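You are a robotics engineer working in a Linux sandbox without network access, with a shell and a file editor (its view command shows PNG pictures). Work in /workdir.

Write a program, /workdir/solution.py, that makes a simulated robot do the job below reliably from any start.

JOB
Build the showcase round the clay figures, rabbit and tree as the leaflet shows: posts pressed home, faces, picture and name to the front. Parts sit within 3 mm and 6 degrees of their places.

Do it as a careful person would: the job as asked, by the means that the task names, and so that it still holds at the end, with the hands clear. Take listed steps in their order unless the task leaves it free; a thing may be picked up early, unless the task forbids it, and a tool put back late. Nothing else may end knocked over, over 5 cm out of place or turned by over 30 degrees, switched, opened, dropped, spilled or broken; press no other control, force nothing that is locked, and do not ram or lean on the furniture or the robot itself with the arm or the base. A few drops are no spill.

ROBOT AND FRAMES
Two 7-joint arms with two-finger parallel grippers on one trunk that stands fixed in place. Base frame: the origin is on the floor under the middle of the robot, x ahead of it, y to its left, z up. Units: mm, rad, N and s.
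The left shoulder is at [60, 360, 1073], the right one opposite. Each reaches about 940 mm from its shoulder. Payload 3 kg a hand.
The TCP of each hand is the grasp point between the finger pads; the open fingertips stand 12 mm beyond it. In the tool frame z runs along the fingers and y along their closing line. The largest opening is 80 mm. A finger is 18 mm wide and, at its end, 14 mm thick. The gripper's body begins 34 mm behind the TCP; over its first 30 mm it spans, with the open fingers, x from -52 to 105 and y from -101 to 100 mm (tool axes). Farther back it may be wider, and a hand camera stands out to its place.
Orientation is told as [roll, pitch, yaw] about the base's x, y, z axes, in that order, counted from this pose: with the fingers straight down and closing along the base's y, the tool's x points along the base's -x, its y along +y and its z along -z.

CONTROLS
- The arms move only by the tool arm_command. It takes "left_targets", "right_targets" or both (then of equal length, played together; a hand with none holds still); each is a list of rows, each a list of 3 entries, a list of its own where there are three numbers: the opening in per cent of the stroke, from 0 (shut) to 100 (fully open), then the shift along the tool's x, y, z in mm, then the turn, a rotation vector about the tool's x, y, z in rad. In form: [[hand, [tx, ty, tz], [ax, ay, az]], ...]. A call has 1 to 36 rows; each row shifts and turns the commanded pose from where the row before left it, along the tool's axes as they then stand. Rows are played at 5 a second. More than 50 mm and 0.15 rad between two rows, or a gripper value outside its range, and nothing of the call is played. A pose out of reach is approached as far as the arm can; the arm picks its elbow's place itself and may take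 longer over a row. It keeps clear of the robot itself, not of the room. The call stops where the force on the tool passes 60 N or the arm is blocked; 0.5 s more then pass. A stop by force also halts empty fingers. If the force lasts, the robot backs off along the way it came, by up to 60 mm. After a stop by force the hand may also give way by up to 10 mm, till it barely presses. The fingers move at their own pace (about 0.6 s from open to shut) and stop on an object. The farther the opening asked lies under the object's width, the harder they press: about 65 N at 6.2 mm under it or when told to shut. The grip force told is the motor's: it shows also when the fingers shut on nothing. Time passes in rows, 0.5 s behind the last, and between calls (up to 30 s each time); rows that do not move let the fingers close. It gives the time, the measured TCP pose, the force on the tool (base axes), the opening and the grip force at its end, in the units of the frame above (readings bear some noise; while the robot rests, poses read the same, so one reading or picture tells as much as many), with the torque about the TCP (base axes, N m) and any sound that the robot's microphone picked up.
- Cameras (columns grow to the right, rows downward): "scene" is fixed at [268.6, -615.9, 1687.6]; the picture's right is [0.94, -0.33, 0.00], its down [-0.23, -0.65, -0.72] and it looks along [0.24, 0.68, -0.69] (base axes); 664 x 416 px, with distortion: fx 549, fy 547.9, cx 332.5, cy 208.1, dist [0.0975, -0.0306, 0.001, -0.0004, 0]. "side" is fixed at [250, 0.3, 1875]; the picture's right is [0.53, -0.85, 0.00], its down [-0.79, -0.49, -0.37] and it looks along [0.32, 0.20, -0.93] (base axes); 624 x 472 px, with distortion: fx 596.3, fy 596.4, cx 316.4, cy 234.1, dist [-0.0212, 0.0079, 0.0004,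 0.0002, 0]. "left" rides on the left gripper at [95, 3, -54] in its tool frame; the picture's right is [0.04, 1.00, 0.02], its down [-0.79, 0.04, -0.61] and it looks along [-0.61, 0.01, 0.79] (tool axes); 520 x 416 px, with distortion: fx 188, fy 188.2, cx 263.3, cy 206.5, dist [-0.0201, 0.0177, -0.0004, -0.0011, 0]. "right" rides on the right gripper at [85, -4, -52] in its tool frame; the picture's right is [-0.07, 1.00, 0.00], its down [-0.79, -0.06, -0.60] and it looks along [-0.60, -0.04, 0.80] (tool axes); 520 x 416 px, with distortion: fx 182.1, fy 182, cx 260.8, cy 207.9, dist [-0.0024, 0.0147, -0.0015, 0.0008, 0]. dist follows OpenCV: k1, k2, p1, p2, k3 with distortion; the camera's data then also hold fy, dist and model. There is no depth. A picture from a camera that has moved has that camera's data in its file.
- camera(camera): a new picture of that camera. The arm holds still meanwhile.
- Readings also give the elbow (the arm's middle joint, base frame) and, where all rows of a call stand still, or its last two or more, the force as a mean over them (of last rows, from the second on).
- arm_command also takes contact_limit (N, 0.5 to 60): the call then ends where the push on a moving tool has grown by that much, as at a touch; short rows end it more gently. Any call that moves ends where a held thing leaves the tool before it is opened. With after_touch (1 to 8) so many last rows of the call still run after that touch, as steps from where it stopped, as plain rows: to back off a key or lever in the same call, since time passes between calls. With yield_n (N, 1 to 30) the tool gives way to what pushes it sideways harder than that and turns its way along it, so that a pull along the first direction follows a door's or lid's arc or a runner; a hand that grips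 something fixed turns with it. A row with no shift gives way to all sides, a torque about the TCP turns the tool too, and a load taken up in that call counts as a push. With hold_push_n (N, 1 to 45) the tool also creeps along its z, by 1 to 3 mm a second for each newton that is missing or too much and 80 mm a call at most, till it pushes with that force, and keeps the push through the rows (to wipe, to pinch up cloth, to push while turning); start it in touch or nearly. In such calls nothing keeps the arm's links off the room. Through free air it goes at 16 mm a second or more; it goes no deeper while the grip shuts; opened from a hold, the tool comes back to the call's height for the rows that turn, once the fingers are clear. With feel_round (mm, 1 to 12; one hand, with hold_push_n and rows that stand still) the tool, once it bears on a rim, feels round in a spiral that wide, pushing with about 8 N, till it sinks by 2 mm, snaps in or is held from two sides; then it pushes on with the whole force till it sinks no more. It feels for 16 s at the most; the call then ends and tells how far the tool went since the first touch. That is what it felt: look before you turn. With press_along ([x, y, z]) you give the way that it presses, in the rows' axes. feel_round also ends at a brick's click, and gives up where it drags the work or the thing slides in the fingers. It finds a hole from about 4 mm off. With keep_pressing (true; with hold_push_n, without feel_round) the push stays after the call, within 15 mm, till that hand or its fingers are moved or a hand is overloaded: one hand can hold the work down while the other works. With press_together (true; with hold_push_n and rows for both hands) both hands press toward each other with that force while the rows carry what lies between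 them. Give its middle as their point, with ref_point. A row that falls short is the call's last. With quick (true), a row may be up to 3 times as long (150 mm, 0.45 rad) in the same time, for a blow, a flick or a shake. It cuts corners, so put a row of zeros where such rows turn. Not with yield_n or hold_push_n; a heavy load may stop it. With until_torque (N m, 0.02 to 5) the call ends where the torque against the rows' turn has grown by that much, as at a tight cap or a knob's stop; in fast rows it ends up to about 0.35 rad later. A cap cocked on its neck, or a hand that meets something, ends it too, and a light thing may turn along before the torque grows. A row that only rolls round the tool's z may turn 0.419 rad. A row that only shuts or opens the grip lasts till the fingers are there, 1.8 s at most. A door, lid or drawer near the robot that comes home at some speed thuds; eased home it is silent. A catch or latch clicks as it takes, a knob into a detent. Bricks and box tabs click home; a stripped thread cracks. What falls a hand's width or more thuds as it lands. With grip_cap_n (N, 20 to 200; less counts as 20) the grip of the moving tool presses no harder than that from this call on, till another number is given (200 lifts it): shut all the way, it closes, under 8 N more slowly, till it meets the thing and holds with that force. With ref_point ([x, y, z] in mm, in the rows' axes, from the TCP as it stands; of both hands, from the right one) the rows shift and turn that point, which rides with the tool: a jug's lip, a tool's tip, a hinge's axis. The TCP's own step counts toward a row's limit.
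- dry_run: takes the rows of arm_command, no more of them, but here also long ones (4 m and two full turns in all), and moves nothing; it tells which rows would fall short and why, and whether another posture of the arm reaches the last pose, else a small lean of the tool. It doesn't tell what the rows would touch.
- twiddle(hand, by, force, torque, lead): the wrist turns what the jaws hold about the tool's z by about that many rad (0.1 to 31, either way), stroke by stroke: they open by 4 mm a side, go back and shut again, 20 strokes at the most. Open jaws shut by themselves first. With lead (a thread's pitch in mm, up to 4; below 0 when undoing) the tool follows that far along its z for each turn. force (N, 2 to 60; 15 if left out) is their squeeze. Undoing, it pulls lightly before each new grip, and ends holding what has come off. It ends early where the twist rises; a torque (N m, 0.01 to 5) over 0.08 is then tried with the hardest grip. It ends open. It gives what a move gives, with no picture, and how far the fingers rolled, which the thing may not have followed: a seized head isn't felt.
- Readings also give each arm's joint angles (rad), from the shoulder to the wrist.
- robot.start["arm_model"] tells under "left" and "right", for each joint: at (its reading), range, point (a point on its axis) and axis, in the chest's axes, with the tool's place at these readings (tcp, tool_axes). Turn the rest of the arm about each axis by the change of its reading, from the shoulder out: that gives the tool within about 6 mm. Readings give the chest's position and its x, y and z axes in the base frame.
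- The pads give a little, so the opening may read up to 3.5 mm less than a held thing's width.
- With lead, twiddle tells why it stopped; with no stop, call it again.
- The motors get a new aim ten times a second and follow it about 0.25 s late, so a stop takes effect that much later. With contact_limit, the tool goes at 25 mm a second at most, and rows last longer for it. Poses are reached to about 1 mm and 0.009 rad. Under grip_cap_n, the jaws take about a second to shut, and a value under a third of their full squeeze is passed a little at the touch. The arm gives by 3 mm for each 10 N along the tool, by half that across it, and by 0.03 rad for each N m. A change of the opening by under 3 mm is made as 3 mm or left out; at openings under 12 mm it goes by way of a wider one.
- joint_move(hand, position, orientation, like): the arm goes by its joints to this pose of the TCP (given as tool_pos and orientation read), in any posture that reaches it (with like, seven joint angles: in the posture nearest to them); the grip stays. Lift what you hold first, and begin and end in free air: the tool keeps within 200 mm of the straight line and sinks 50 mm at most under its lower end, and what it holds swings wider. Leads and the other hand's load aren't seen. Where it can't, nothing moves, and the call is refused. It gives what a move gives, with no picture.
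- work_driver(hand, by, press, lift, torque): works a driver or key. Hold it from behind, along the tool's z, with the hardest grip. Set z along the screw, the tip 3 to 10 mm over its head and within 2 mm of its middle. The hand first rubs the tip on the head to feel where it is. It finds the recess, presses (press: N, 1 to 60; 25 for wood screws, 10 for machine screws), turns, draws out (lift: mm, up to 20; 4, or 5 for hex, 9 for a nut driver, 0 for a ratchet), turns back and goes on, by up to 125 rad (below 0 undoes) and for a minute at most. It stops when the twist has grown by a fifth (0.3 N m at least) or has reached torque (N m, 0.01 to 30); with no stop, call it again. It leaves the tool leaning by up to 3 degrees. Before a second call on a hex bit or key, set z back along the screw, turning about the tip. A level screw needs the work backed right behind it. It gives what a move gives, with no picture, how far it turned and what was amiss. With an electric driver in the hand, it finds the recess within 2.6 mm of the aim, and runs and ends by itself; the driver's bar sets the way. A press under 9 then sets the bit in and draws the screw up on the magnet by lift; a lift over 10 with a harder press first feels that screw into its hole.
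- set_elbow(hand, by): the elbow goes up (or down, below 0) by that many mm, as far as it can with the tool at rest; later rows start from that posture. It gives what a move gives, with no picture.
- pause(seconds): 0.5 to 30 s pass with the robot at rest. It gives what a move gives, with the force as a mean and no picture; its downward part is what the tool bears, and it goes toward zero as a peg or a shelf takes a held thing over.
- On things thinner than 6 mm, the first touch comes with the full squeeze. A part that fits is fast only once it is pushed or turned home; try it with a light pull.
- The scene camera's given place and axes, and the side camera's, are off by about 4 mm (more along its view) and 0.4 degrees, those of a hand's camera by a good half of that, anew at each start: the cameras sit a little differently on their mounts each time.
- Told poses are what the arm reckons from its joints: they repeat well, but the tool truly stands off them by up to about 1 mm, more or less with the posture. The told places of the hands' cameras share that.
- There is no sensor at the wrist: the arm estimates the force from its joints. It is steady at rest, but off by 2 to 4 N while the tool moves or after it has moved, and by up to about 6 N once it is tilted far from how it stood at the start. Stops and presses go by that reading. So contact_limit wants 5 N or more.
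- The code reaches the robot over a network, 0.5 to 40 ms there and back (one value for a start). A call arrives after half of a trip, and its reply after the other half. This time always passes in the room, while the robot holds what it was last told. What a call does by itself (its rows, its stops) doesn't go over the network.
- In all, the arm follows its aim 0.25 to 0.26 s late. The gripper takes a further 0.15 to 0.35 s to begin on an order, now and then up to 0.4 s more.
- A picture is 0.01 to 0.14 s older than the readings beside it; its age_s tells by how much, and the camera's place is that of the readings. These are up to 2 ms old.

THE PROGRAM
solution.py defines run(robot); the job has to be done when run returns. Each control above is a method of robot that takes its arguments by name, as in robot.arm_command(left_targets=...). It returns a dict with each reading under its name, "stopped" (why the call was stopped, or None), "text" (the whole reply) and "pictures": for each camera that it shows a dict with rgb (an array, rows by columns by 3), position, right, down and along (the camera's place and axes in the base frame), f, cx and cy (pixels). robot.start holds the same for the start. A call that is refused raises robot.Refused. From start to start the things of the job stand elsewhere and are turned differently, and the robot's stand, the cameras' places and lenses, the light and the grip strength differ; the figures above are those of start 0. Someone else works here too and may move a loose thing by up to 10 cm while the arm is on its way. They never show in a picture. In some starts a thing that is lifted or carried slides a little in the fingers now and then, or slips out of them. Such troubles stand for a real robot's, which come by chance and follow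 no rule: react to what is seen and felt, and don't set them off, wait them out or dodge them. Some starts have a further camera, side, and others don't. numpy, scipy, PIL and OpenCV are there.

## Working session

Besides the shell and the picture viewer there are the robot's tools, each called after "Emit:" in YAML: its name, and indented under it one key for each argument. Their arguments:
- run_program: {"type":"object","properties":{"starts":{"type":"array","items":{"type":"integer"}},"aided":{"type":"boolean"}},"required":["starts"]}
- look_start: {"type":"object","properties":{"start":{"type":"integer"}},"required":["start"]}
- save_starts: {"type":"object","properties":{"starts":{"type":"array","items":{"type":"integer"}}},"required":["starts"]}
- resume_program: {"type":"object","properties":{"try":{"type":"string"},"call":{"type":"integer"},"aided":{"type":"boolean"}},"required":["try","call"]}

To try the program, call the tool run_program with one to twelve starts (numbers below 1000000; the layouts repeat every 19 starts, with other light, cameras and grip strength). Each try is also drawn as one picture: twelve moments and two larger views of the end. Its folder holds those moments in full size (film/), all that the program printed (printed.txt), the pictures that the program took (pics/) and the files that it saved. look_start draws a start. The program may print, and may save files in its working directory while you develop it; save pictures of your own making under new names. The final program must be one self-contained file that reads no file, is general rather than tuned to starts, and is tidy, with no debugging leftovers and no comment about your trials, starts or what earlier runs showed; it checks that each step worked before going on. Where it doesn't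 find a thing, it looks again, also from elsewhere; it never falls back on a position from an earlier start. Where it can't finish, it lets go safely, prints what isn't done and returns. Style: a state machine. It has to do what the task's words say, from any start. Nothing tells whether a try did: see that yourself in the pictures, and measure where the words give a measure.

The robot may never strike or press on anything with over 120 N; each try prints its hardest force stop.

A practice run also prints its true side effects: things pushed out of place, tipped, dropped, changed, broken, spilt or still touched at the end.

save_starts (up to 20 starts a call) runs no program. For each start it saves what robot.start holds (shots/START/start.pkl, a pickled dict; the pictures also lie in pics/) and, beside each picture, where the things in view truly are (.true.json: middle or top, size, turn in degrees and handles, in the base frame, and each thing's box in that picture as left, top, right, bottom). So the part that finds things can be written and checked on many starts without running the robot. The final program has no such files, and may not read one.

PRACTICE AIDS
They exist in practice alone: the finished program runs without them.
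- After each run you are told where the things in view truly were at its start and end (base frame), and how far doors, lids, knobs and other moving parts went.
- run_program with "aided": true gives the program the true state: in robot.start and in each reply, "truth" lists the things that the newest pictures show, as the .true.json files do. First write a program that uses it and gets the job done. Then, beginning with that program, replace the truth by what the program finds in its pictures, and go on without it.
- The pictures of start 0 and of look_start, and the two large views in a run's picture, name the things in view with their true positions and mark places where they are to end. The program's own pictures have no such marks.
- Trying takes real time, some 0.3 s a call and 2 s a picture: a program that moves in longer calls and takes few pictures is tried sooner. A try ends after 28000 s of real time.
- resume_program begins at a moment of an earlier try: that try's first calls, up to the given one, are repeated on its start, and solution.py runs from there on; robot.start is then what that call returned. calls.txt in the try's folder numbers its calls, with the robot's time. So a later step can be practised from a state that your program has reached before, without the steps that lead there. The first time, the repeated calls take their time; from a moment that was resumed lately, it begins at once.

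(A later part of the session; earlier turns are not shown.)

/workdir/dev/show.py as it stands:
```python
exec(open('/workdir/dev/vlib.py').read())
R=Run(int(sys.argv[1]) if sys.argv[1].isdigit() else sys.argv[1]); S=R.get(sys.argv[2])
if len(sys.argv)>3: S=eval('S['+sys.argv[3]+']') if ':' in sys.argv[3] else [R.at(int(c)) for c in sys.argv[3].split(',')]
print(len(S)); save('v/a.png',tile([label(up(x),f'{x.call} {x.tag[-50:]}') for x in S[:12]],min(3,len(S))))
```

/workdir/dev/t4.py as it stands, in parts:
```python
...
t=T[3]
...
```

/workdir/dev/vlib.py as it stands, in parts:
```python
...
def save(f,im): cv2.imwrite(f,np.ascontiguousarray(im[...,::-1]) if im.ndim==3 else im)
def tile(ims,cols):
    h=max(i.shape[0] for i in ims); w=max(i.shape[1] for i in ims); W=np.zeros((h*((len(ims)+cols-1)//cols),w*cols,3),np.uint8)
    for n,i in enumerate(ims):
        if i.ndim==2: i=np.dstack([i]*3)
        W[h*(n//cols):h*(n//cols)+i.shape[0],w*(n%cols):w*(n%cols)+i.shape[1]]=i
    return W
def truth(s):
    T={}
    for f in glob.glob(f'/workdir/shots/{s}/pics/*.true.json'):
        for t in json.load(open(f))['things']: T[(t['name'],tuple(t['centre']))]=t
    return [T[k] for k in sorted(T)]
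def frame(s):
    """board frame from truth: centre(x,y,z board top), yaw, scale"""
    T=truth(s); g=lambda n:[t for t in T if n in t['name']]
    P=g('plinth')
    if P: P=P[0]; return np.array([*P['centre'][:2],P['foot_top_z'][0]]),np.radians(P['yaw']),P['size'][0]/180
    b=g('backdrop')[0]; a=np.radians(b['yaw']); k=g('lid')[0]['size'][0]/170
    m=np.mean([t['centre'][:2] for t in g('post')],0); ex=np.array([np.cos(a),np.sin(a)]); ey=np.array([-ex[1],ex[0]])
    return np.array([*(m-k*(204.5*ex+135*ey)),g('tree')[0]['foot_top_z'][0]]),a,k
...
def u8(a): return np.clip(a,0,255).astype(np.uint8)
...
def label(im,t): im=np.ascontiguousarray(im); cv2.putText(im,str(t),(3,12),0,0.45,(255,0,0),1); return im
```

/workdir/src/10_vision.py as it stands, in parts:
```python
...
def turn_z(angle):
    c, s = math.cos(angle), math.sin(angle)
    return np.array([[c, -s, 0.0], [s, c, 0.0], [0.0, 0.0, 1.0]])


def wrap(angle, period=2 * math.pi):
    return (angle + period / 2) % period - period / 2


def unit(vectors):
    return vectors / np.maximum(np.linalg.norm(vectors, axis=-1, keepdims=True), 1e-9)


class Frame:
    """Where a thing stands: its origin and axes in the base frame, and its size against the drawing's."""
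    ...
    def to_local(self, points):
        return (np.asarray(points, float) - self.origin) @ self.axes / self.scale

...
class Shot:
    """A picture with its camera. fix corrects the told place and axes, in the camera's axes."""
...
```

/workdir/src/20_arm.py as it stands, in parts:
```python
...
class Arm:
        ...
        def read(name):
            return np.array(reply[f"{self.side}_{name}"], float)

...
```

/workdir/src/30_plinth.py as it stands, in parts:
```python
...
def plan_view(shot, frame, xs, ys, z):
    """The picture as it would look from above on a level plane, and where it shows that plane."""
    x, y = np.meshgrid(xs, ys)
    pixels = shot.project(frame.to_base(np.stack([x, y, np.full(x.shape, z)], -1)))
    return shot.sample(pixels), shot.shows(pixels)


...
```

Emit:
run_program:
  starts: [9,16]
  aided: true

```text
start 9: the program ran to its end; ended at 296 s after 159 calls; force stops 0; side effects: none; picture: runs/006_start9/film.png
truly, at the start (base frame, mm): pink clay figure middle [445.0, 333.0, 788.0], turned 170.0 degrees; purple clay figure middle [451.0, 404.0, 788.0], turned 81.0 degrees; green clay tree middle [483.0, 294.0, 790.0], turned 68.0 degrees; white clay rabbit middle [646.0, 299.0, 774.0], turned 21.0 degrees; painted blue backdrop middle [639.0, 390.0, 799.0], turned -77.0 degrees; wide clear pane middle [598.0, 381.0, 799.0], turned -77.0 degrees; narrow clear pane middle [558.0, 371.0, 799.0], turned -77.0 degrees; narrow clear pane middle [517.0, 362.0, 799.0], turned -77.0 degrees; showcase lid middle [573.0, -10.0, 772.0], turned 10.0 degrees; gold name plate middle [666.0, 17.0, 766.0], turned 103.0 degrees; grooved corner post middle [706.0, 92.0, 809.0], turned 103.0 degrees;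 grooved corner post middle [715.0, 51.0, 809.0], turned 103.0 degrees; grooved corner post middle [725.0, 10.0, 809.0], turned 111.0 degrees; grooved corner post middle [734.0, -32.0, 809.0], turned 103.0 degrees; oblong showcase plinth middle [556.0, 186.0, 761.0], turned -77.0 degrees; showcase work board middle [584.0, 187.0, 753.0], turned -77.0 degrees
truly, at the end (base frame, mm): pink clay figure middle [615.0, 258.0, 780.0], turned 123.0 degrees; purple clay figure middle [657.0, 200.0, 771.0], turned 128.0 degrees; green clay tree middle [729.0, 179.0, 756.0], turned -9.0 degrees; white clay rabbit middle [559.0, 144.0, 790.0], turned -55.0 degrees; painted blue backdrop middle [640.0, 390.0, 799.0], turned -77.0 degrees; wide clear pane middle [599.0, 381.0, 799.0], turned -77.0 degrees; narrow clear pane middle [559.0, 371.0, 799.0], turned -77.0 degrees; narrow clear pane middle [518.0, 362.0, 799.0], turned -77.0 degrees; showcase lid middle [573.0, -10.0, 772.0], turned 10.0 degrees; gold name plate middle [666.0, 17.0, 766.0], turned 103.0 degrees; grooved corner post middle [706.0, 92.0, 809.0], turned 103.0 degrees; grooved corner post middle [715.0, 51.0, 809.0], turned 103.0 degrees; grooved corner post middle [725.0, 10.0, 809.0], turned 111.0 degrees; grooved corner post middle [734.0, -32.0, 809.0], turned 103.0 degrees; apple doll arm middle [571.0, 617.0, 761.0], turned -77.0 degrees; pink doll bodice middle [566.0, 695.0, 765.0], turned -77.0 degrees
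  -80.03  102.16] err [ 0.35  0.21 -0.55] [-1.03  2.19  0.32] F [-0.1  0.8 -1.1] g 23.2 17.0 
  #106 over t=202 [-41.67   1.83  94.36] err [-0.05 -0.23 -0.59] [ 1.47  0.18 -0.29] F [-0.5  1.6  1. ] g 23.2 16.9 
{'name': 'pink clay figure', 'centre': [548.0, 224.0, 820.0], 'size': [28.0, 28.0, 73.0], 'yaw': 148.0, 'tilt': 0, 'foot_top_z': [783.0, 856.0]}
  #108 set t=205 [-41.29   2.53  81.55] err [0. 0. 0.] [0. 0. 0.] F [ 0.9 -0.5  1.3] g 23.2 17.4 stopped in row 11 (left hand): the force on the tool changed
{'name': 'pink clay figure', 'centre': [549.0, 224.0, 808.0], 'size': [28.0, 28.0, 73.0], 'yaw': 148.0, 'tilt': 0, 'foot_top_z': [771.0, 845.0]}
  #110 open t=206 [-41.31   2.42  81.55] err [-0.1  0.   0. ] [0. 0. 0.] F [ 1.  -0.5  0.7] g 37.3 0.1 
  #111 up t=208 [-41.46   2.21 146.89] err [-0.21  0.07  0.14] [0. 0. 0.] F [0.4 0.3 0.5] g 37.3 0.0 
[-61.59  80.71  -4.69] -160.08040515321534 113
purple figure [-256.21  -56.8    -0.38] 157.91959847436067 Grasp(point=(0, 0, 60), yaw=np.float64(2.356194490192345), pitch=np.float64(1.1102230246251565e-16), opening=np.float64(37.79911597920133), cost=0) 75.0 cpu 0.18729455300000097
  #131 down t=246 [-256.47  -56.55   59.09] err [ 0.2   0.3  -0.48] [ 1.48 -3.82 -1.55] F [-0.4  0.3  0.5] g 38.2 0.0 
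  #133 gripped t=248 [-256.49  -56.65   59.2 ] err [ 0.1   0.3  -0.38] [ 1.48 -2.21 -0.37] F [-0.3  0.5  1. ] g 23.7 18.7 
{'name': 'purple clay figure', 'centre': [451.0, 404.0, 788.0], 'size': [28.0, 28.0, 73.0], 'yaw': 81.0, 'tilt': 0, 'foot_top_z': [751.0, 825.0]}
  #135 lifted t=249 [-256.48  -57.12  102.07] err [-0.21  0.14 -0.62] [ 1.03 -0.41  0.57] F [ 0.4  0.2 -0.7] g 23.7 19.0 
  #136 over t=255 [-0.02  1.74 93.7 ] err [-0.16 -0.02 -1.02] [ 0.49  0.18 -0.29] F [ 0.3 -0.2  0.8] g 23.5 17.5 
{'name': 'purple clay figure', 'centre': [557.0, 186.0, 820.0], 'size': [28.0, 28.0, 73.0], 'yaw': 10.0, 'tilt': 0, 'foot_top_z': [783.0, 856.0]}
  #138 set t=257 [-0.28  1.58 81.33] err [0. 0. 0.] [0. 0. 0.] F [-0.6  0.3  1.4] g 23.5 16.5 stopped in row 10 (left hand): the force on the tool changed
{'name': 'purple clay figure', 'centre': [557.0, 187.0, 808.0], 'size': [28.0, 28.0, 73.0], 'yaw': 10.0, 'tilt': 0, 'foot_top_z': [771.0, 845.0]}
  #140 open t=259 [-0.28  1.58 81.22] err [ 0.   0.  -0.1] [0. 0. 0.] F [-0.5  0.3  1.1] g 37.5 0.1 
  #141 up t=261 [  0.09   1.69 146.34] err [ 0.14 -0.21 -0.07] [ 0.  0. -0.] F [ 0.7 -0.6 -0.7] g 37.5 0.1 
[ 10.04 110.87 -11.2 ] -155.08040575651768 116
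cpu 9 calls 159 shots 69

start 16: the program ran to its end; ended at 71 s after 35 calls; force stops 0; side effects: none; picture: runs/006_start16/film.png
truly, at the start (base frame, mm): pink clay figure middle [549.0, 244.0, 802.0], turned -178.0 degrees; purple clay figure middle [752.0, 138.0, 802.0], turned -69.0 degrees; green clay tree middle [546.0, 192.0, 805.0], turned 47.0 degrees; white clay rabbit middle [554.0, 287.0, 787.0], turned 156.0 degrees; painted blue backdrop middle [755.0, 261.0, 815.0], turned -86.0 degrees; wide clear pane middle [709.0, 258.0, 815.0], turned -86.0 degrees; narrow clear pane middle [663.0, 255.0, 815.0], turned -86.0 degrees; narrow clear pane middle [617.0, 252.0, 815.0], turned -86.0 degrees; showcase lid middle [595.0, -157.0, 785.0], turned 95.0 degrees; gold name plate middle [702.0, -146.0, 775.0], turned 90.0 degrees; grooved corner post middle [776.0, -76.0, 826.0], turned 99.0 degrees; grooved corner post middle [779.0, -123.0, 826.0], turned -91.0 degrees; grooved corner post middle [782.0, -170.0, 826.0], turned 10.0 degrees; grooved corner post middle [785.0, -217.0, 826.0], turned 94.0 degrees; oblong showcase plinth middle [628.0, 52.0, 773.0], turned -86.0 degrees; showcase work board middle [659.0, 49.0, 764.0], turned -86.0 degrees
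truly, at the end (base frame, mm): pink clay figure middle [549.0, 244.0, 802.0], turned -178.0 degrees; purple clay figure middle [752.0, 138.0, 802.0], turned -69.0 degrees; green clay tree middle [546.0, 192.0, 805.0], turned 47.0 degrees; white clay rabbit middle [554.0, 287.0, 787.0], turned 156.0 degrees; painted blue backdrop middle [755.0, 261.0, 815.0], turned -86.0 degrees; wide clear pane middle [709.0, 258.0, 815.0], turned -86.0 degrees; narrow clear pane middle [663.0, 255.0, 815.0], turned -86.0 degrees; narrow clear pane middle [617.0, 252.0, 815.0], turned -86.0 degrees; showcase lid middle [595.0, -157.0, 785.0], turned 95.0 degrees; gold name plate middle [702.0, -146.0, 775.0], turned 90.0 degrees; grooved corner post middle [776.0, -76.0, 826.0], turned 99.0 degrees; grooved corner post middle [779.0, -123.0, 826.0], turned -91.0 degrees; grooved corner post middle [782.0, -170.0, 826.0], turned 10.0 degrees; grooved corner post middle [785.0, -217.0, 826.0], turned 94.0 degrees; oblong showcase plinth middle [635.0, 53.0, 773.0], turned -86.0 degrees; showcase work board middle [659.0, 49.0, 764.0], turned -86.0 degrees
right [628.43  52.6  761.43] -86.05 1.0248 [ 0.89  1.31 -4.94  2.52 -3.34 -3.21] 0.97 0.22
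left [627.66  51.94 761.71] -86.14 1.0231 [-0.31  2.21  1.5   0.56 -0.35  5.32] 0.97 0.27
  #32 beside t=65 [  0.34 -91.18  23.39] err [ 0.86 -0.29 -0.62] [ 0.58 -2.   -0.14] F [ 0.2 -0.8  0.6] g 0.0 38.9 
  #33 pushed t=68 [ -0.17 -76.94  23.48] err [ 1.07  0.25 -0.53] [ 0.58 -2.   -0.14] F [-3.6  0.   0.2] g 0.0 38.7 
time: 68.5
left_tool_pos: [549.1, 46.8, 785.7]
left_orientation: [-0.002, 0.0, 0.068]
left_contact_force: [-3.6, 0.0, 0.2]
left_torque: [-0.03, -0.16, -0.03]
left_opening: 0.0
left_grip_force: 38.7
left_joint angles: [0.237, 0.604, 0.312, 2.072, -0.358, 0.517, 0.88]
left_elbow: [290.9, 278.0, 1288.1]
right_tool_pos: [380.3, -469.7, 1052.6]
right_orientation: [-0.004, 0.0, 0.0]
right_contact_force: [-1.7, -3.5, -1.0]
right_torque: [0.39, -0.26, 0.01]
right_opening: 80.1
right_grip_force: 0.1
right_joint angles: [-0.707, -0.689, 0.361, 2.721, 0.253, 1.091, -0.543]
right_elbow: [-29.0, -246.0, 1365.9]
left joints allow a turn about the tool's z of: [4.887, -2.094]
chest position: [-0.2, 0.2, 1072.9]
chest axes: [[1.0, 0.0, 0.0001], [0.0, 1.0, 0.0], [-0.0001, 0.0, 1.0]]
Traceback (most recent call last):
  File "solution.py", line 720, in run
    _run(Logged(robot))
    ~~~~^^^^^^^^^^^^^^^
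  File "solution.py", line 672, in run
    _, g, T = choose_grasp([A], grasps, F[name], targets, bulk, solids)
    ^^^^^^^
TypeError: cannot unpack non-iterable NoneType object
cpu 7 calls 35 shots 13
```

```bash
cd /workdir && grep -v -E '^(left_|right_|chest|time)' runs/006_start9/printed.txt | cut -c1-230; sed -n '105,114p' runs/006_start9/calls.txt | cut -c1-300; python dev/show.py 9 "" 68,70,72,76,78,81,108,111,141
```

```text
right [555.92 185.73 751.07] -77.04 0.9229 [-1.84 -0.5  -2.88 -0.66  0.7  -1.57] 0.91 0.23
left [555.41 185.9  751.36] -76.92 0.9214 [-2.31 -1.15 -0.8   1.3  -5.39 -1.05] 0.90 0.30
  #32 beside t=64 [  0.14 -91.98  24.2 ] err [ 0.05 -0.12  0.18] [-0.3  -0.23  0.97] F [0.  0.4 1.1] g 0.0 29.6 
  #33 pushed t=67 [ -0.57 -77.77  24.75] err [0.09 0.56 0.69] [-0.3  -0.23  0.97] F [-2.  -1.2  1. ] g 0.0 29.5 
left joints allow a turn about the tool's z of: [5.061, -2.269]
rabbit [-97.31 123.55  -0.32] 97.9195937630648 Grasp(point=(0, 0, 32), yaw=np.float64(2.6179938779914944), pitch=np.float64(-0.44999999999999996), opening=np.float64(27.663748987372237), cost=0) 29.999999999999996 cpu 0.2048112880
  #38 down t=80 [-97.27 122.75  31.26] err [-0.7  -0.2  -0.38] [2.8  2.74 4.61] F [ 0.3 -0.1  0.2] g 28.1 0.0 
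  #40 gripped t=81 [-97.06 122.7   31.91] err [-0.7  -0.4   0.22] [ 4.42 -2.94  0.58] F [-0.6  0.5  1.9] g 15.2 18.8 
{'name': 'white clay rabbit', 'centre': [646.0, 300.0, 774.0], 'size': [28.0, 28.0, 46.0], 'yaw': 18.0, 'tilt': 2, 'foot_top_z': [751.0, 798.0]}
  #42 lifted t=83 [-96.99 122.44  75.11] err [-0.63 -0.35  0.01] [1.31 1.48 0.37] F [ 0.2  0.  -1. ] g 15.2 18.8 
  #43 over t=89 [ 44.17 -13.76  66.56] err [-0.45 -0.22 -0.47] [ 1.1  -0.92 -1.99] F [-0.6  0.6  0.5] g 15.0 17.9 
{'name': 'white clay rabbit', 'centre': [554.0, 144.0, 806.0], 'size': [28.0, 28.0, 46.0], 'yaw': -52.0, 'tilt': 4, 'foot_top_z': [781.0, 830.0]}
  #45 set t=92 [ 44.17 -11.85  53.75] err [0. 0. 0.] [0. 0. 0.] F [-1.3  0.5  2. ] g 15.0 16.9 stopped in row 12 (left hand): the force on the tool changed
left joints allow a turn about the tool's z of: [2.443, -3.316]
stopped in row 12 (left hand): the force on the tool changed by as much as was asked; the commanded pose now lies on the row's line, as far along as the tool got
{'name': 'white clay rabbit', 'centre': [556.0, 144.0, 794.0], 'size': [28.0, 28.0, 46.0], 'yaw': -53.0, 'tilt': 7, 'foot_top_z': [769.0, 819.0]}
  #47 open t=93 [ 43.16 -13.29  53.86] err [-1.5  0.6  0.1] [0. 0. 0.] F [-0.8  0.8  0.4] g 28.1 0.0 
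  #48 up t=95 [ 43.43 -12.71 118.43] err [-0.63  0.35 -0.28] [0. 0. 0.] F [0.9 0.3 0.2] g 28.1 0.1 
[45.18 -6.5  16.96] 21.919594603787978 0
tree [-132.07  -49.99   -0.4 ] 144.91959836135246 Grasp(point=(0, 0, 60), yaw=np.float64(3.6651914291880923), pitch=np.float64(0.15000000000000013), opening=np.float64(35.95632198068695), cost=0) 0.0 cpu 0.23234302899999992
  #70 down t=137 [-131.82  -49.97   59.19] err [ 0.1  -0.2  -0.38] [3.37 0.22 2.05] F [-0.3  0.6  0.9] g 35.9 0.0 
  #72 gripped t=139 [-131.82  -49.97   59.19] err [ 0.1  -0.2  -0.38] [3.37 0.22 2.05] F [-0.3  0.6  0.8] g 28.3 17.8 
{'name': 'green clay tree', 'centre': [483.0, 294.0, 790.0], 'size': [37.0, 37.0, 78.0], 'yaw': 68.0, 'tilt': 0, 'foot_top_z': [751.0, 829.0]}
  #74 lifted t=141 [-132.15  -50.47  102.82] err [-0.28 -0.   -0.13] [0.96 0.14 0.02] F [ 0.   1.6 -0.5] g 28.3 17.6 
  #75 over t=148 [44.46 30.62 94.47] err [-0.79 -0.49 -0.52] [-2.42  1.46  0.9 ] F [0.4 0.1 0.6] g 28.3 17.8 
{'name': 'green clay tree', 'centre': [592.0, 152.0, 822.0], 'size': [37.0, 37.0, 78.0], 'yaw': -78.0, 'tilt': 0, 'foot_top_z': [783.0, 861.0]}
  #77 set t=151 [44.4  31.31 81.12] err [0. 0. 0.] [0. 0. 0.] F [-0.5  0.8  1.3] g 28.3 17.8 stopped in row 11 (left hand): the force on the tool changed
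{'name': 'green clay tree', 'centre': [593.0, 153.0, 810.0], 'size': [37.0, 37.0, 78.0], 'yaw': -78.0, 'tilt': 0, 'foot_top_z': [771.0, 849.0]}
  #79 open t=152 [44.4  31.31 81.12] err [0. 0. 0.] [0. 0. 0.] F [-0.5  0.8  0.9] g 36.1 0.0 
  #80 up t=154 [ 44.38  31.18 146.35] err [-0.07  0.    0.07] [ 1.4  -0.16 -0.14] F [-0.8  0.1 -0.4] g 36.1 0.1 
[ 53.76 188.74 -28.53] 65.91959154080786 103
pink figure [-182.63  -80.59   -0.4 ] -113.08040844670342 Grasp(point=(0, 0, 60), yaw=np.float64(1.5707963267948966), pitch=np.float64(1.1102230246251565e-16), opening=np.float64(37.79911597920133), cost=0) -135.0 cpu 0.2315363179
  #101 down t=194 [-182.88  -80.78   59.61] err [-0.2   0.2   0.02] [-1.47  2.14  0.63] F [-0.1  1.1  0.4] g 36.8 0.0 
  #103 gripped t=196 [-182.88  -80.78   59.61] err [-0.2   0.2   0.02] [-1.47  2.14  0.63] F [-0.1  1.   0.3] g 23.2 16.8 
{'name': 'pink clay figure', 'centre': [445.0, 333.0, 788.0], 'size': [28.0, 28.0, 73.0], 'yaw': 170.0, 'tilt': 0, 'foot_top_z': [751.0, 825.0]}
  #105 lifted t=198 [-182.81  -80.03  102.16] err [ 0.35  0.21 -0.55] [-1.03  2.19  0.32] F [-0.1  0.8 -1.1] g 23.2 17.0 
  #106 over t=202 [-41.67   1.83  94.36] err [-0.05 -0.23 -0.59] [ 1.47  0.18 -0.29] F [-0.5  1.6  1. ] g 23.2 16.9 
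{'name': 'pink clay figure', 'centre': [548.0, 224.0, 820.0], 'size': [28.0, 28.0, 73.0], 'yaw': 148.0, 'tilt': 0, 'foot_top_z': [783.0, 856.0]}
  #108 set t=205 [-41.29   2.53  81.55] err [0. 0. 0.] [0. 0. 0.] F [ 0.9 -0.5  1.3] g 23.2 17.4 stopped in row 11 (left hand): the force on the tool changed
{'name': 'pink clay figure', 'centre': [549.0, 224.0, 808.0], 'size': [28.0, 28.0, 73.0], 'yaw': 148.0, 'tilt': 0, 'foot_top_z': [771.0, 845.0]}
  #110 open t=206 [-41.31   2.42  81.55] err [-0.1  0.   0. ] [0. 0. 0.] F [ 1.  -0.5  0.7] g 37.3 0.1 
  #111 up t=208 [-41.46   2.21 146.89] err [-0.21  0.07  0.14] [0. 0. 0.] F [0.4 0.3 0.5] g 37.3 0.0 
[-61.59  80.71  -4.69] -160.08040515321534 113
purple figure [-256.21  -56.8    -0.38] 157.91959847436067 Grasp(point=(0, 0, 60), yaw=np.float64(2.356194490192345), pitch=np.float64(1.1102230246251565e-16), opening=np.float64(37.79911597920133), cost=0) 75.0 cpu 0.187294553000
  #131 down t=246 [-256.47  -56.55   59.09] err [ 0.2   0.3  -0.48] [ 1.48 -3.82 -1.55] F [-0.4  0.3  0.5] g 38.2 0.0 
  #133 gripped t=248 [-256.49  -56.65   59.2 ] err [ 0.1   0.3  -0.38] [ 1.48 -2.21 -0.37] F [-0.3  0.5  1. ] g 23.7 18.7 
{'name': 'purple clay figure', 'centre': [451.0, 404.0, 788.0], 'size': [28.0, 28.0, 73.0], 'yaw': 81.0, 'tilt': 0, 'foot_top_z': [751.0, 825.0]}
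  #135 lifted t=249 [-256.48  -57.12  102.07] err [-0.21  0.14 -0.62] [ 1.03 -0.41  0.57] F [ 0.4  0.2 -0.7] g 23.7 19.0 
  #136 over t=255 [-0.02  1.74 93.7 ] err [-0.16 -0.02 -1.02] [ 0.49  0.18 -0.29] F [ 0.3 -0.2  0.8] g 23.5 17.5 
{'name': 'purple clay figure', 'centre': [557.0, 186.0, 820.0], 'size': [28.0, 28.0, 73.0], 'yaw': 10.0, 'tilt': 0, 'foot_top_z': [783.0, 856.0]}
  #138 set t=257 [-0.28  1.58 81.33] err [0. 0. 0.] [0. 0. 0.] F [-0.6  0.3  1.4] g 23.5 16.5 stopped in row 10 (left hand): the force on the tool changed
{'name': 'purple clay figure', 'centre': [557.0, 187.0, 808.0], 'size': [28.0, 28.0, 73.0], 'yaw': 10.0, 'tilt': 0, 'foot_top_z': [771.0, 845.0]}
  #140 open t=259 [-0.28  1.58 81.22] err [ 0.   0.  -0.1] [0. 0. 0.] F [-0.5  0.3  1.1] g 37.5 0.1 
  #141 up t=261 [  0.09   1.69 146.34] err [ 0.14 -0.21 -0.07] [ 0.  0. -0.] F [ 0.7 -0.6 -0.7] g 37.5 0.1 
[ 10.04 110.87 -11.2 ] -155.08040575651768 116
cpu 9 calls 159 shots 69
105 197.7 s arm_command
106 202.0 s arm_command
107 202.0 s camera
108 204.7 s arm_command
109 204.7 s camera
110 205.8 s arm_command
111 207.9 s arm_command
112 207.9 s camera
113 212.3 s arm_command
114 212.3 s cameraTraceback (most recent call last):
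  File "/workdir/dev/show.py", line 3, in <module>
    if len(sys.argv)>3: S=eval('S['+sys.argv[3]+']') if ':' in sys.argv[3] else [R.at(int(c)) for c in sys.argv[3].split(',')]
                                                                                 ~~~~^^^^^^^^
  File "<string>", line 96, in at
IndexError: list index out of range
```

```bash
cd /workdir
cat > dev/t7.py <<'EOF'
exec(open('/workdir/dev/vlib.py').read())
ims=[]
for s in list(range(19))+[123456]:
    st=pickle.load(open(f'shots/{s}/start.pkl','rb')); c,a,k=frame(s); B=Frame(c,turn_z(a),k)
    best=None
    for n,p in st['pictures'].items():
        sh=Shot(p); v,ok=plan_view(sh,B,np.arange(-520,520,2.65),np.arange(330,-300,-2.65),0)
        sc=ok.mean()*(-unit(c-sh.place)[2])**.5*(0.8 if n in('left','right') else 1)
        if best is None or sc>best[0]: best=(sc,u8(v*ok[...,None]))
    ims.append(label(best[1],s))
save('v/a.png',tile(ims,4))
import os
for s in sorted(map(int,os.listdir('shots'))):
    c,a,k=frame(s); B=Frame(c,turn_z(a),k)
    o=[(t['name'][-12:],B.to_local([*t['centre'][:2],t['foot_top_z'][1]]).round().astype(int).tolist()) for t in truth(s) if not any(w in t['name'] for w in ('clay','pane','backdrop','post','lid','plate','showcase'))]
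    print(s,o)
EOF
python dev/t7.py
```

```text
0 [('ple doll arm', [-422, 116, 18])]
1 [('ple doll arm', [-403, 107, 19]), ('d hat flower', [-353, 183, 11])]
2 []
3 []
4 [('ple doll arm', [-453, 126, 20])]
5 []
6 [('ple doll arm', [-406, 116, 20])]
7 [('ple doll arm', [-415, 114, 19])]
8 []
9 []
10 []
11 []
12 [('ple doll arm', [-436, 122, 20]), (' doll bodice', [-517, 137, 28])]
13 []
14 []
15 [('ple doll arm', [-404, 113, 20]), ('d hat flower', [-354, 187, 12])]
16 []
17 [('ple doll arm', [-418, 119, 19]), ('d hat flower', [-368, 194, 11])]
18 []
19 []
20 []
23 []
31 []
38 []
50 []
1000 []
5003 []
70001 [('ple doll arm', [-404, 109, 19]), ('d hat flower', [-356, 184, 11])]
123456 []
```

View /workdir/v/a.png

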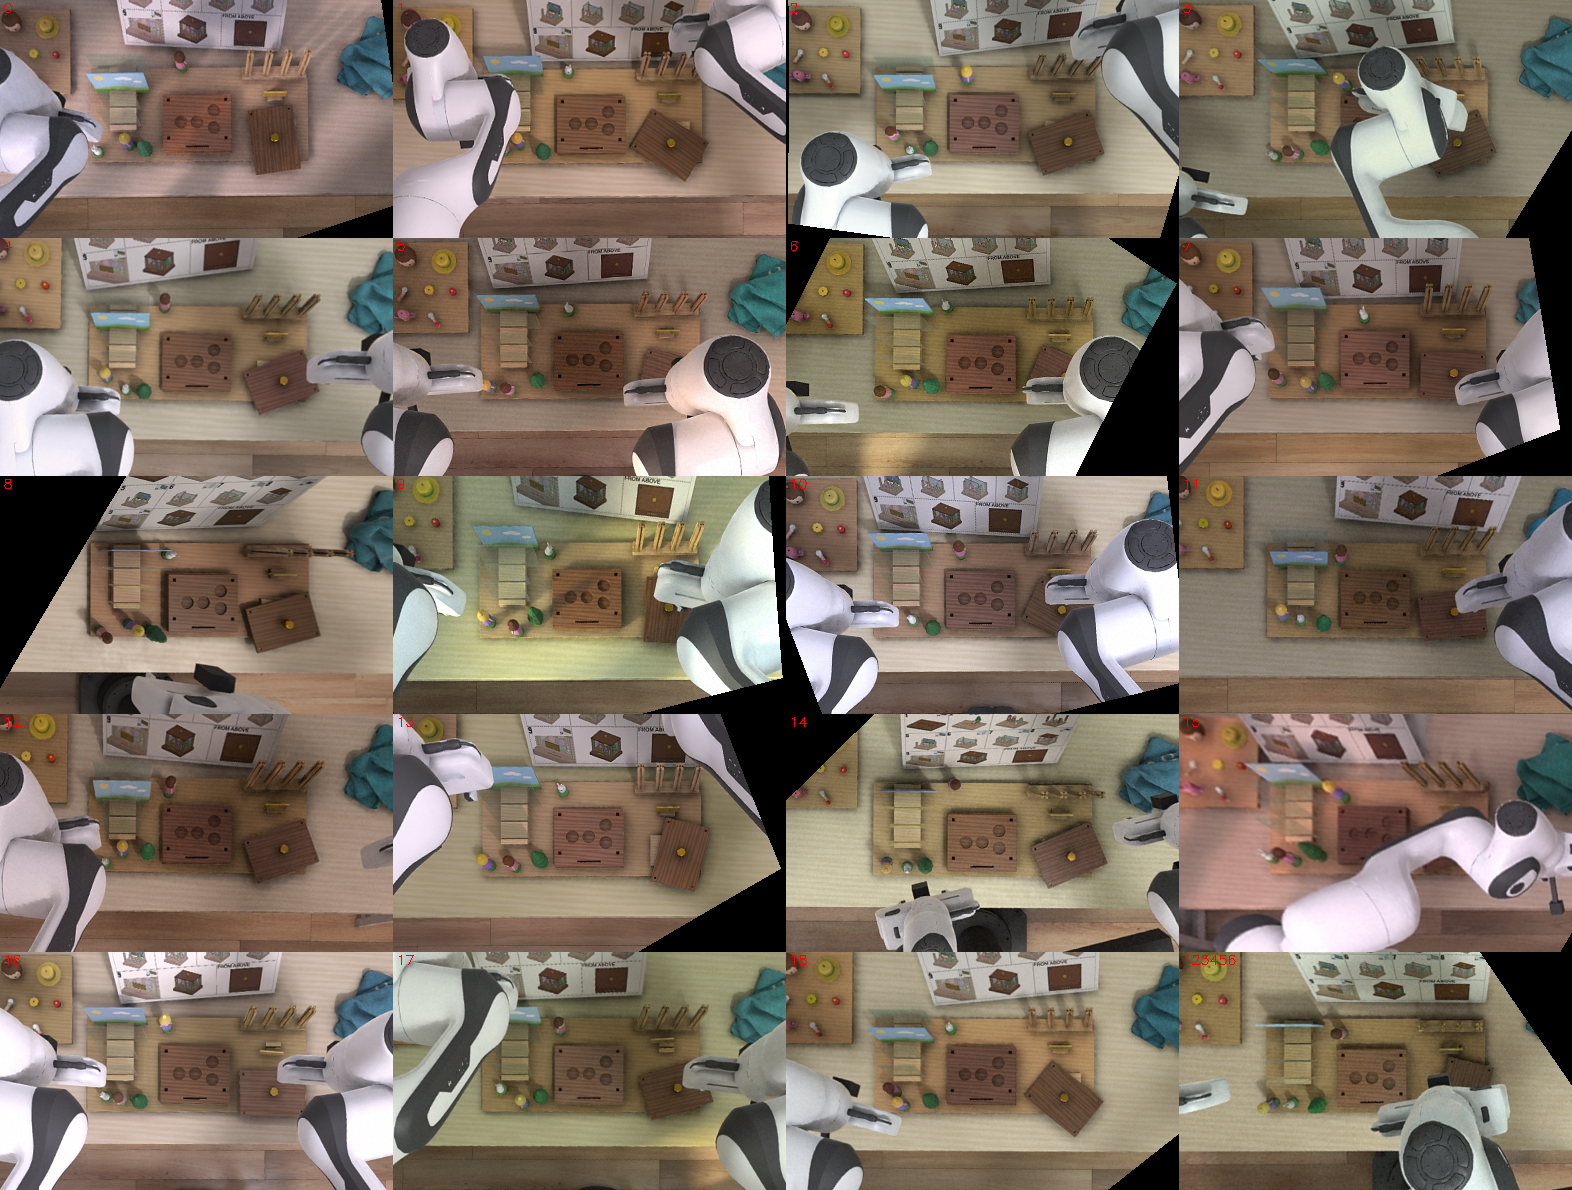

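Emit:
save_starts:
  starts: [200001,200002,200003,200004,200005,200006,200007,200008,200009,200010,200011,200012,200013,200014,200015,200016,200017,200018,200019,200020]

```text
shots/200001: start.pkl, pics/000_scene.true.json, pics/000_right.true.json, pics/000_left.true.json, pics/000_side.true.json
shots/200002: start.pkl, pics/000_scene.true.json, pics/000_right.true.json, pics/000_left.true.json, pics/000_side.true.json
shots/200003: start.pkl, pics/000_scene.true.json, pics/000_right.true.json, pics/000_left.true.json, pics/000_side.true.json
shots/200004: start.pkl, pics/000_scene.true.json, pics/000_right.true.json, pics/000_left.true.json, pics/000_side.true.json
shots/200005: start.pkl, pics/000_scene.true.json, pics/000_right.true.json, pics/000_left.true.json, pics/000_side.true.json
shots/200006: start.pkl, pics/000_scene.true.json, pics/000_right.true.json, pics/000_left.true.json, pics/000_side.true.json
shots/200007: start.pkl, pics/000_scene.true.json, pics/000_right.true.json, pics/000_left.true.json, pics/000_side.true.json
shots/200008: start.pkl, pics/000_scene.true.json, pics/000_right.true.json, pics/000_left.true.json, pics/000_side.true.json
shots/200009: start.pkl, pics/000_scene.true.json, pics/000_right.true.json, pics/000_left.true.json, pics/000_side.true.json
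shots/200010: start.pkl, pics/000_scene.true.json, pics/000_right.true.json, pics/000_left.true.json, pics/000_side.true.json
shots/200011: start.pkl, pics/000_scene.true.json, pics/000_right.true.json, pics/000_left.true.json, pics/000_side.true.json
shots/200012: start.pkl, pics/000_scene.true.json, pics/000_right.true.json, pics/000_left.true.json, pics/000_side.true.json
shots/200013: start.pkl, pics/000_scene.true.json, pics/000_right.true.json, pics/000_left.true.json, pics/000_side.true.json
shots/200014: start.pkl, pics/000_scene.true.json, pics/000_right.true.json, pics/000_left.true.json, pics/000_side.true.json
shots/200015: start.pkl, pics/000_scene.true.json, pics/000_right.true.json, pics/000_left.true.json, pics/000_side.true.json
shots/200016: start.pkl, pics/000_scene.true.json, pics/000_right.true.json, pics/000_left.true.json, pics/000_side.true.json
shots/200017: start.pkl, pics/000_scene.true.json, pics/000_right.true.json, pics/000_left.true.json, pics/000_side.true.json
shots/200018: start.pkl, pics/000_scene.true.json, pics/000_right.true.json, pics/000_left.true.json, pics/000_side.true.json
shots/200019: start.pkl, pics/000_scene.true.json, pics/000_right.true.json, pics/000_left.true.json, pics/000_side.true.json
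shots/200020: start.pkl, pics/000_scene.true.json, pics/000_right.true.json, pics/000_left.true.json, pics/000_side.true.json
```

Emit:
save_starts:
  starts: [201,202,203,204,205,206,207,208,209,210,211,212,213,214,215,216,217,218,219,220]

```text
shots/201: start.pkl, pics/000_scene.true.json, pics/000_right.true.json, pics/000_left.true.json, pics/000_side.true.json
shots/202: start.pkl, pics/000_scene.true.json, pics/000_right.true.json, pics/000_left.true.json, pics/000_side.true.json
shots/203: start.pkl, pics/000_scene.true.json, pics/000_right.true.json, pics/000_left.true.json, pics/000_side.true.json
shots/204: start.pkl, pics/000_scene.true.json, pics/000_right.true.json, pics/000_left.true.json, pics/000_side.true.json
shots/205: start.pkl, pics/000_scene.true.json, pics/000_right.true.json, pics/000_left.true.json, pics/000_side.true.json
shots/206: start.pkl, pics/000_scene.true.json, pics/000_right.true.json, pics/000_left.true.json, pics/000_side.true.json
shots/207: start.pkl, pics/000_scene.true.json, pics/000_right.true.json, pics/000_left.true.json, pics/000_side.true.json
shots/208: start.pkl, pics/000_scene.true.json, pics/000_right.true.json, pics/000_left.true.json, pics/000_side.true.json
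shots/209: start.pkl, pics/000_scene.true.json, pics/000_right.true.json, pics/000_left.true.json, pics/000_side.true.json
shots/210: start.pkl, pics/000_scene.true.json, pics/000_right.true.json, pics/000_left.true.json, pics/000_side.true.json
shots/211: start.pkl, pics/000_scene.true.json, pics/000_right.true.json, pics/000_left.true.json, pics/000_side.true.json
shots/212: start.pkl, pics/000_scene.true.json, pics/000_right.true.json, pics/000_left.true.json, pics/000_side.true.json
shots/213: start.pkl, pics/000_scene.true.json, pics/000_right.true.json, pics/000_left.true.json, pics/000_side.true.json
shots/214: start.pkl, pics/000_scene.true.json, pics/000_right.true.json, pics/000_left.true.json, pics/000_side.true.json
shots/215: start.pkl, pics/000_scene.true.json, pics/000_right.true.json, pics/000_left.true.json, pics/000_side.true.json
shots/216: start.pkl, pics/000_scene.true.json, pics/000_right.true.json, pics/000_left.true.json, pics/000_side.true.json
shots/217: start.pkl, pics/000_scene.true.json, pics/000_right.true.json, pics/000_left.true.json, pics/000_side.true.json
shots/218: start.pkl, pics/000_scene.true.json, pics/000_right.true.json, pics/000_left.true.json, pics/000_side.true.json
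shots/219: start.pkl, pics/000_scene.true.json, pics/000_right.true.json, pics/000_left.true.json, pics/000_side.true.json
shots/220: start.pkl, pics/000_scene.true.json, pics/000_right.true.json, pics/000_left.true.json, pics/000_side.true.json
```

```bash
cd /workdir && cat > dev/t8.py <<'EOF'
exec(open('/workdir/dev/vlib.py').read())
import os
for s in sorted(map(int,os.listdir('shots')),key=lambda s:(s%19,s)):
    try: c,a,k=frame(s)
    except Exception as e: print(s,'?'); continue
    B=Frame(c,turn_z(a),k); T=truth(s); o='%6d %3d,%4d k%.2f'%(s,c[0],c[1],k)
    for key in ('pink clay','purple clay','rabbit','tree','lid','plate'):
        t=[t for t in T if key in t['name']]
        if not t: o+=' -'; continue
        t=t[0]; p=B.to_local([*t['centre'][:2],t['foot_top_z'][0]]); o+=' %s %d,%d'%(key[:2],*p[:2].round())
        if key in('lid','plate'): o+=',%d/%d'%(round(p[2]),np.degrees(wrap(np.radians(t['yaw'])-a)))
        elif abs(p[2])>2: o+=',z%d'%p[2]
        if t['tilt']: o+='t%d'%t['tilt']
    P=np.array([B.to_local(t['centre']) for t in T if 'pane' in t['name'] or 'backdrop' in t['name']]); o+=' px %d..%d'%(P[:,0].min(),P[:,0].max())
    print(o)
EOF
python dev/t8.py
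```

```text
     0 603, 146 k1.01 pi -42,154 pu -182,-52 ra -263,-71 tr -136,-70 li 202,-44,10/-82 pl 204,77,3/-180 px -195..-194
    19 603, 146 k1.01 pi -42,154 pu -182,-52 ra -263,-71 tr -136,-70 li 202,-44,10/-82 pl 204,77,3/-180 px -195..-194
    38 603, 146 k1.01 pi -42,154 pu -182,-53 ra -263,-72 tr -136,-70 li 201,-43,10/-82 pl 204,77,3/-180 px -196..-194
   209 603, 146 k1.01 pi -42,154 pu -182,-52 ra -263,-71 tr -136,-70 li 202,-44,10/-82 pl 204,77,3/-180 px -195..-194
200013 603, 146 k1.01 pi -42,154 pu -182,-52 ra -263,-71 tr -136,-70 li 202,-44,10/-82 pl 204,77,3/-180 px -195..-194
     1 539,  74 k1.02 pi -227,-63 pu -188,-48 ra -59,141 tr -124,-75 li 207,-53,10/149 pl 205,74,3/-180 px -195..-194
    20 538,  74 k1.02 pi -227,-61 pu -188,-47 ra -60,143 tr -124,-74 li 207,-52,10/149 pl 205,76,3/-180 px -195..-194
   210 539,  74 k1.02 pi -227,-63 pu -188,-48 ra -59,141 tr -124,-75 li 207,-53,10/149 pl 205,74,3/-180 px -195..-194
200014 538,  74 k1.02 pi -227,-61 pu -188,-47 ra -60,143 tr -124,-74 li 207,-52,10/149 pl 205,76,3/-180 px -195..-194
     2 606, -67 k1.03 pi -233,-30 pu -44,120 ra -191,-69 tr -138,-65 li 214,-49,11/-160 pl 205,75,3/-180 px -195..-194
   211 606, -67 k1.03 pi -233,-30 pu -44,120 ra -191,-69 tr -138,-65 li 214,-49,11/-160 pl 205,75,3/-180 px -195..-194
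200015 606, -67 k1.03 pi -233,-30 pu -44,120 ra -191,-69 tr -138,-65 li 214,-49,11/-160 pl 205,75,3/-180 px -195..-194
     3 634, 147 k1.00 pi -209,-74 pu -80,109 ra -267,-78 tr -139,-61 li 217,-51,10/22 pl 206,74,3/-180 px -195..-194
   212 634, 147 k1.00 pi -209,-74 pu -80,109 ra -267,-78 tr -139,-61 li 217,-51,10/22 pl 206,74,3/-180 px -195..-194
200016 633, 146 k1.00 pi -209,-73 pu -80,110 ra -267,-77 tr -139,-61 li 217,-50,10/22 pl 205,75,3/-180 px -195..-194
     4 694, 123 k0.93 pi -85,150 pu -236,-38 ra -186,-71 tr -138,-78 li 223,-50,11/22 pl 206,73,3/-180 px -195..-194
    23 694, 123 k0.93 pi -85,150 pu -236,-38 ra -186,-71 tr -138,-78 li 223,-50,11/22 pl 206,73,3/-180 px -195..-194
   213 692, 122 k0.94 pi -85,151 pu -236,-36 ra -186,-69 tr -138,-76 li 222,-48,11/22 pl 205,75,3/-180 px -195..-194
200017 694, 123 k0.93 pi -85,150 pu -236,-38 ra -186,-71 tr -138,-78 li 223,-50,11/22 pl 206,73,3/-180 px -195..-194
     5 627, -88 k1.02 pi -207,-73 pu -257,-66 ra -52,136 tr -133,-51 li 223,-44,10/166 pl 205,76,3/-180 px -195..-195
   214 628, -87 k1.02 pi -205,-74 pu -256,-67 ra -51,134 tr -132,-53 li 223,-45,10/166 pl 205,75,3/-180 px -194..-194
 70001 628, -87 k1.02 pi -205,-74 pu -256,-67 ra -51,134 tr -132,-53 li 223,-45,10/166 pl 205,75,3/-180 px -194..-194
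200018 628, -87 k1.02 pi -205,-74 pu -256,-67 ra -51,134 tr -132,-53 li 223,-45,10/166 pl 205,75,3/-180 px -194..-194
     6 678, -23 k1.02 pi -246,-74 pu -179,-48 ra -91,153 tr -125,-59 li 219,-36,11/-22 pl 206,73,3/-180 px -194..-193
   215 676, -23 k1.02 pi -246,-73 pu -180,-47 ra -92,154 tr -126,-58 li 218,-34,11/-22 pl 205,75,3/-180 px -195..-193
  5003 678, -23 k1.02 pi -246,-74 pu -179,-48 ra -91,153 tr -125,-59 li 219,-36,11/-22 pl 206,73,3/-180 px -194..-194
200019 678, -23 k1.02 pi -246,-74 pu -179,-48 ra -91,153 tr -125,-59 li 219,-36,11/-22 pl 206,73,3/-180 px -194..-194
     7 640, -54 k1.01 pi -250,-50 pu -169,-70 ra -29,117 tr -125,-60 li 204,-40,10/0 pl 205,75,3/-180 px -194..-193
   216 640, -54 k1.01 pi -250,-50 pu -169,-70 ra -29,117 tr -125,-60 li 204,-40,10/0 pl 205,75,3/-180 px -194..-193
200001 640, -54 k1.01 pi -250,-50 pu -169,-70 ra -29,117 tr -125,-60 li 204,-40,10/0 pl 205,75,3/-180 px -194..-193
200020 640, -54 k1.01 pi -250,-50 pu -169,-70 ra -29,117 tr -125,-60 li 204,-40,10/0 pl 205,75,3/-180 px -194..-193
     8 603, 211 k0.96 pi -263,-77 pu -186,-59 ra -84,126 tr -132,-75 li 212,-52,10/-163 pl 206,74,3/-180 px -195..-194
   217 603, 211 k0.96 pi -263,-77 pu -186,-59 ra -84,126 tr -132,-75 li 212,-52,10/-163 pl 206,74,3/-180 px -195..-194
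200002 603, 211 k0.96 pi -263,-77 pu -186,-59 ra -84,126 tr -132,-75 li 212,-52,10/-163 pl 206,74,3/-180 px -195..-194
     9 556, 186 k0.92 pi -182,-81 pu -256,-58 ra -97,123 tr -132,-51 li 211,-30,10/86 pl 205,75,3/-180 px -195..-194
   218 556, 186 k0.92 pi -182,-81 pu -256,-58 ra -97,123 tr -132,-51 li 211,-30,10/86 pl 205,75,3/-180 px -195..-194
200003 556, 186 k0.92 pi -182,-81 pu -256,-58 ra -97,123 tr -132,-51 li 211,-30,10/86 pl 205,75,3/-180 px -195..-194
    10 546,   6 k1.00 pi -52,125 pu -259,-57 ra -178,-51 tr -122,-75 li 210,-28,10/-23 pl 204,77,3/-180 px -195..-194
   219 546,   6 k1.00 pi -52,125 pu -259,-57 ra -178,-51 tr -122,-75 li 210,-28,10/-23 pl 204,77,3/-180 px -195..-194
200004 547,   8 k1.00 pi -51,124 pu -258,-58 ra -177,-52 tr -120,-76 li 212,-29,10/-23 pl 206,76,3/-180 px -193..-192
    11 710, -63 k0.96 pi -90,108 pu -241,-42 ra -194,-52 tr -134,-67 li 203,-37,9/-172 pl 206,75,3/-180 px -195..-195
   201 710, -63 k0.96 pi -90,108 pu -241,-42 ra -194,-52 tr -134,-67 li 203,-37,9/-172 pl 206,75,3/-180 px -195..-195
   220 710, -63 k0.96 pi -90,108 pu -241,-42 ra -194,-52 tr -134,-67 li 203,-37,9/-172 pl 206,75,3/-180 px -195..-195
200005 710, -63 k0.96 pi -90,108 pu -241,-42 ra -194,-52 tr -134,-67 li 203,-37,9/-172 pl 206,75,3/-180 px -195..-195
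    12 700,-142 k0.95 pi -73,116 pu -194,-44 ra -239,-72 tr -129,-49 li 221,-41,9/20 pl 205,74,2/-180 px -195..-194
    31 701,-142 k0.95 pi -73,115 pu -194,-45 ra -239,-73 tr -129,-49 li 222,-42,9/20 pl 206,74,2/-180 px -195..-194
    50 701,-142 k0.95 pi -73,115 pu -194,-45 ra -239,-73 tr -129,-49 li 222,-42,9/20 pl 206,74,2/-180 px -195..-194
   202 701,-142 k0.95 pi -73,115 pu -194,-45 ra -239,-73 tr -129,-49 li 223,-42,9/20 pl 206,74,2/-180 px -195..-194
  1000 701,-142 k0.95 pi -73,115 pu -194,-45 ra -239,-73 tr -129,-49 li 223,-42,9/20 pl 206,74,2/-180 px -195..-194
200006 701,-142 k0.95 pi -73,115 pu -194,-45 ra -239,-73 tr -129,-49 li 223,-42,9/20 pl 206,74,2/-180 px -195..-194
    13 551, -28 k0.93 pi -196,-73 pu -262,-68 ra -70,128 tr -125,-61 li 239,-42,10/77 pl 205,75,3/-180 px -196..-195
   203 551, -28 k0.93 pi -196,-73 pu -262,-68 ra -70,128 tr -137,-69 li 239,-42,10/76 pl 205,75,3/-180 px -195..-195
123456 551, -28 k0.93 pi -81,116 pu -262,-68 ra -212,-68 tr -138,-70 li 239,-42,10/77 pl 205,75,3/-180 px -195..-195
200007 551, -28 k0.93 pi -196,-73 pu -262,-68 ra -70,128 tr -138,-70 li 239,-42,10/77 pl 205,75,3/-180 px -196..-195
    14 549, -48 k1.02 pi -73,154 pu -248,-55 ra -195,-67 tr -149,-57 li 229,-34,10/-157 pl 206,73,3/-180 px -195..-193
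   204 549, -48 k1.02 pi -73,154 pu -248,-55 ra -194,-67 tr -148,-57 li 229,-34,10/-157 pl 206,73,3/-180 px -194..-193
200008 549, -48 k1.02 pi -73,154 pu -248,-55 ra -194,-67 tr -148,-57 li 229,-34,10/-157 pl 206,73,3/-180 px -194..-193
    15 560, -99 k1.02 pi -212,-63 pu -84,107 ra -271,-55 tr -144,-49 li 202,-17,11/13 pl 206,75,4/-180 px -194..-193
   205 561,-100 k1.02 pi -213,-63 pu -85,107 ra -272,-55 tr -145,-49 li 202,-17,11/13 pl 206,75,4/-180 px -195..-194
200009 561,-100 k1.02 pi -213,-63 pu -85,107 ra -272,-55 tr -145,-49 li 202,-17,11/13 pl 206,75,4/-180 px -195..-194
    16 628,  52 k1.02 pi -193,-64 pu -75,127 ra -234,-56 tr -142,-70 li 202,-46,11/-178 pl 198,59,0/176 px -195..-195
   206 628,  52 k1.02 pi -193,-64 pu -75,127 ra -234,-56 tr -142,-70 li 202,-46,11/-178 pl 198,59,0/176 px -195..-195
200010 628,  52 k1.02 pi -193,-64 pu -75,127 ra -234,-56 tr -142,-70 li 202,-46,11/-178 pl 198,59,0/176 px -195..-195
    17 566, 115 k1.00 pi -75,122 pu -173,-72 ra -232,-34 tr -125,-58 li 228,-36,10/-163 pl 191,91,0/-176 px -194..-193
   207 566, 115 k1.00 pi -76,122 pu -173,-72 ra -232,-34 tr -125,-58 li 228,-36,10/-163 pl 191,91,0/-176 px -194..-193
200011 568, 115 k1.00 pi -75,120 pu -173,-73 ra -232,-36 tr -125,-59 li 228,-38,10/-163 pl 190,89,0/-176 px -194..-193
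    18 610, 171 k0.96 pi -228,-41 pu -205,-78 ra -83,125 tr -128,-69 li 215,-61,10/-39 pl 206,73,3/-180 px -195..-194
   208 608, 170 k0.96 pi -227,-39 pu -204,-75 ra -83,126 tr -128,-67 li 215,-59,10/-39 pl 205,75,3/-180 px -194..-193
200012 610, 171 k0.96 pi -228,-41 pu -205,-78 ra -83,125 tr -128,-69 li 215,-61,10/-39 pl 206,73,3/-180 px -195..-194
```

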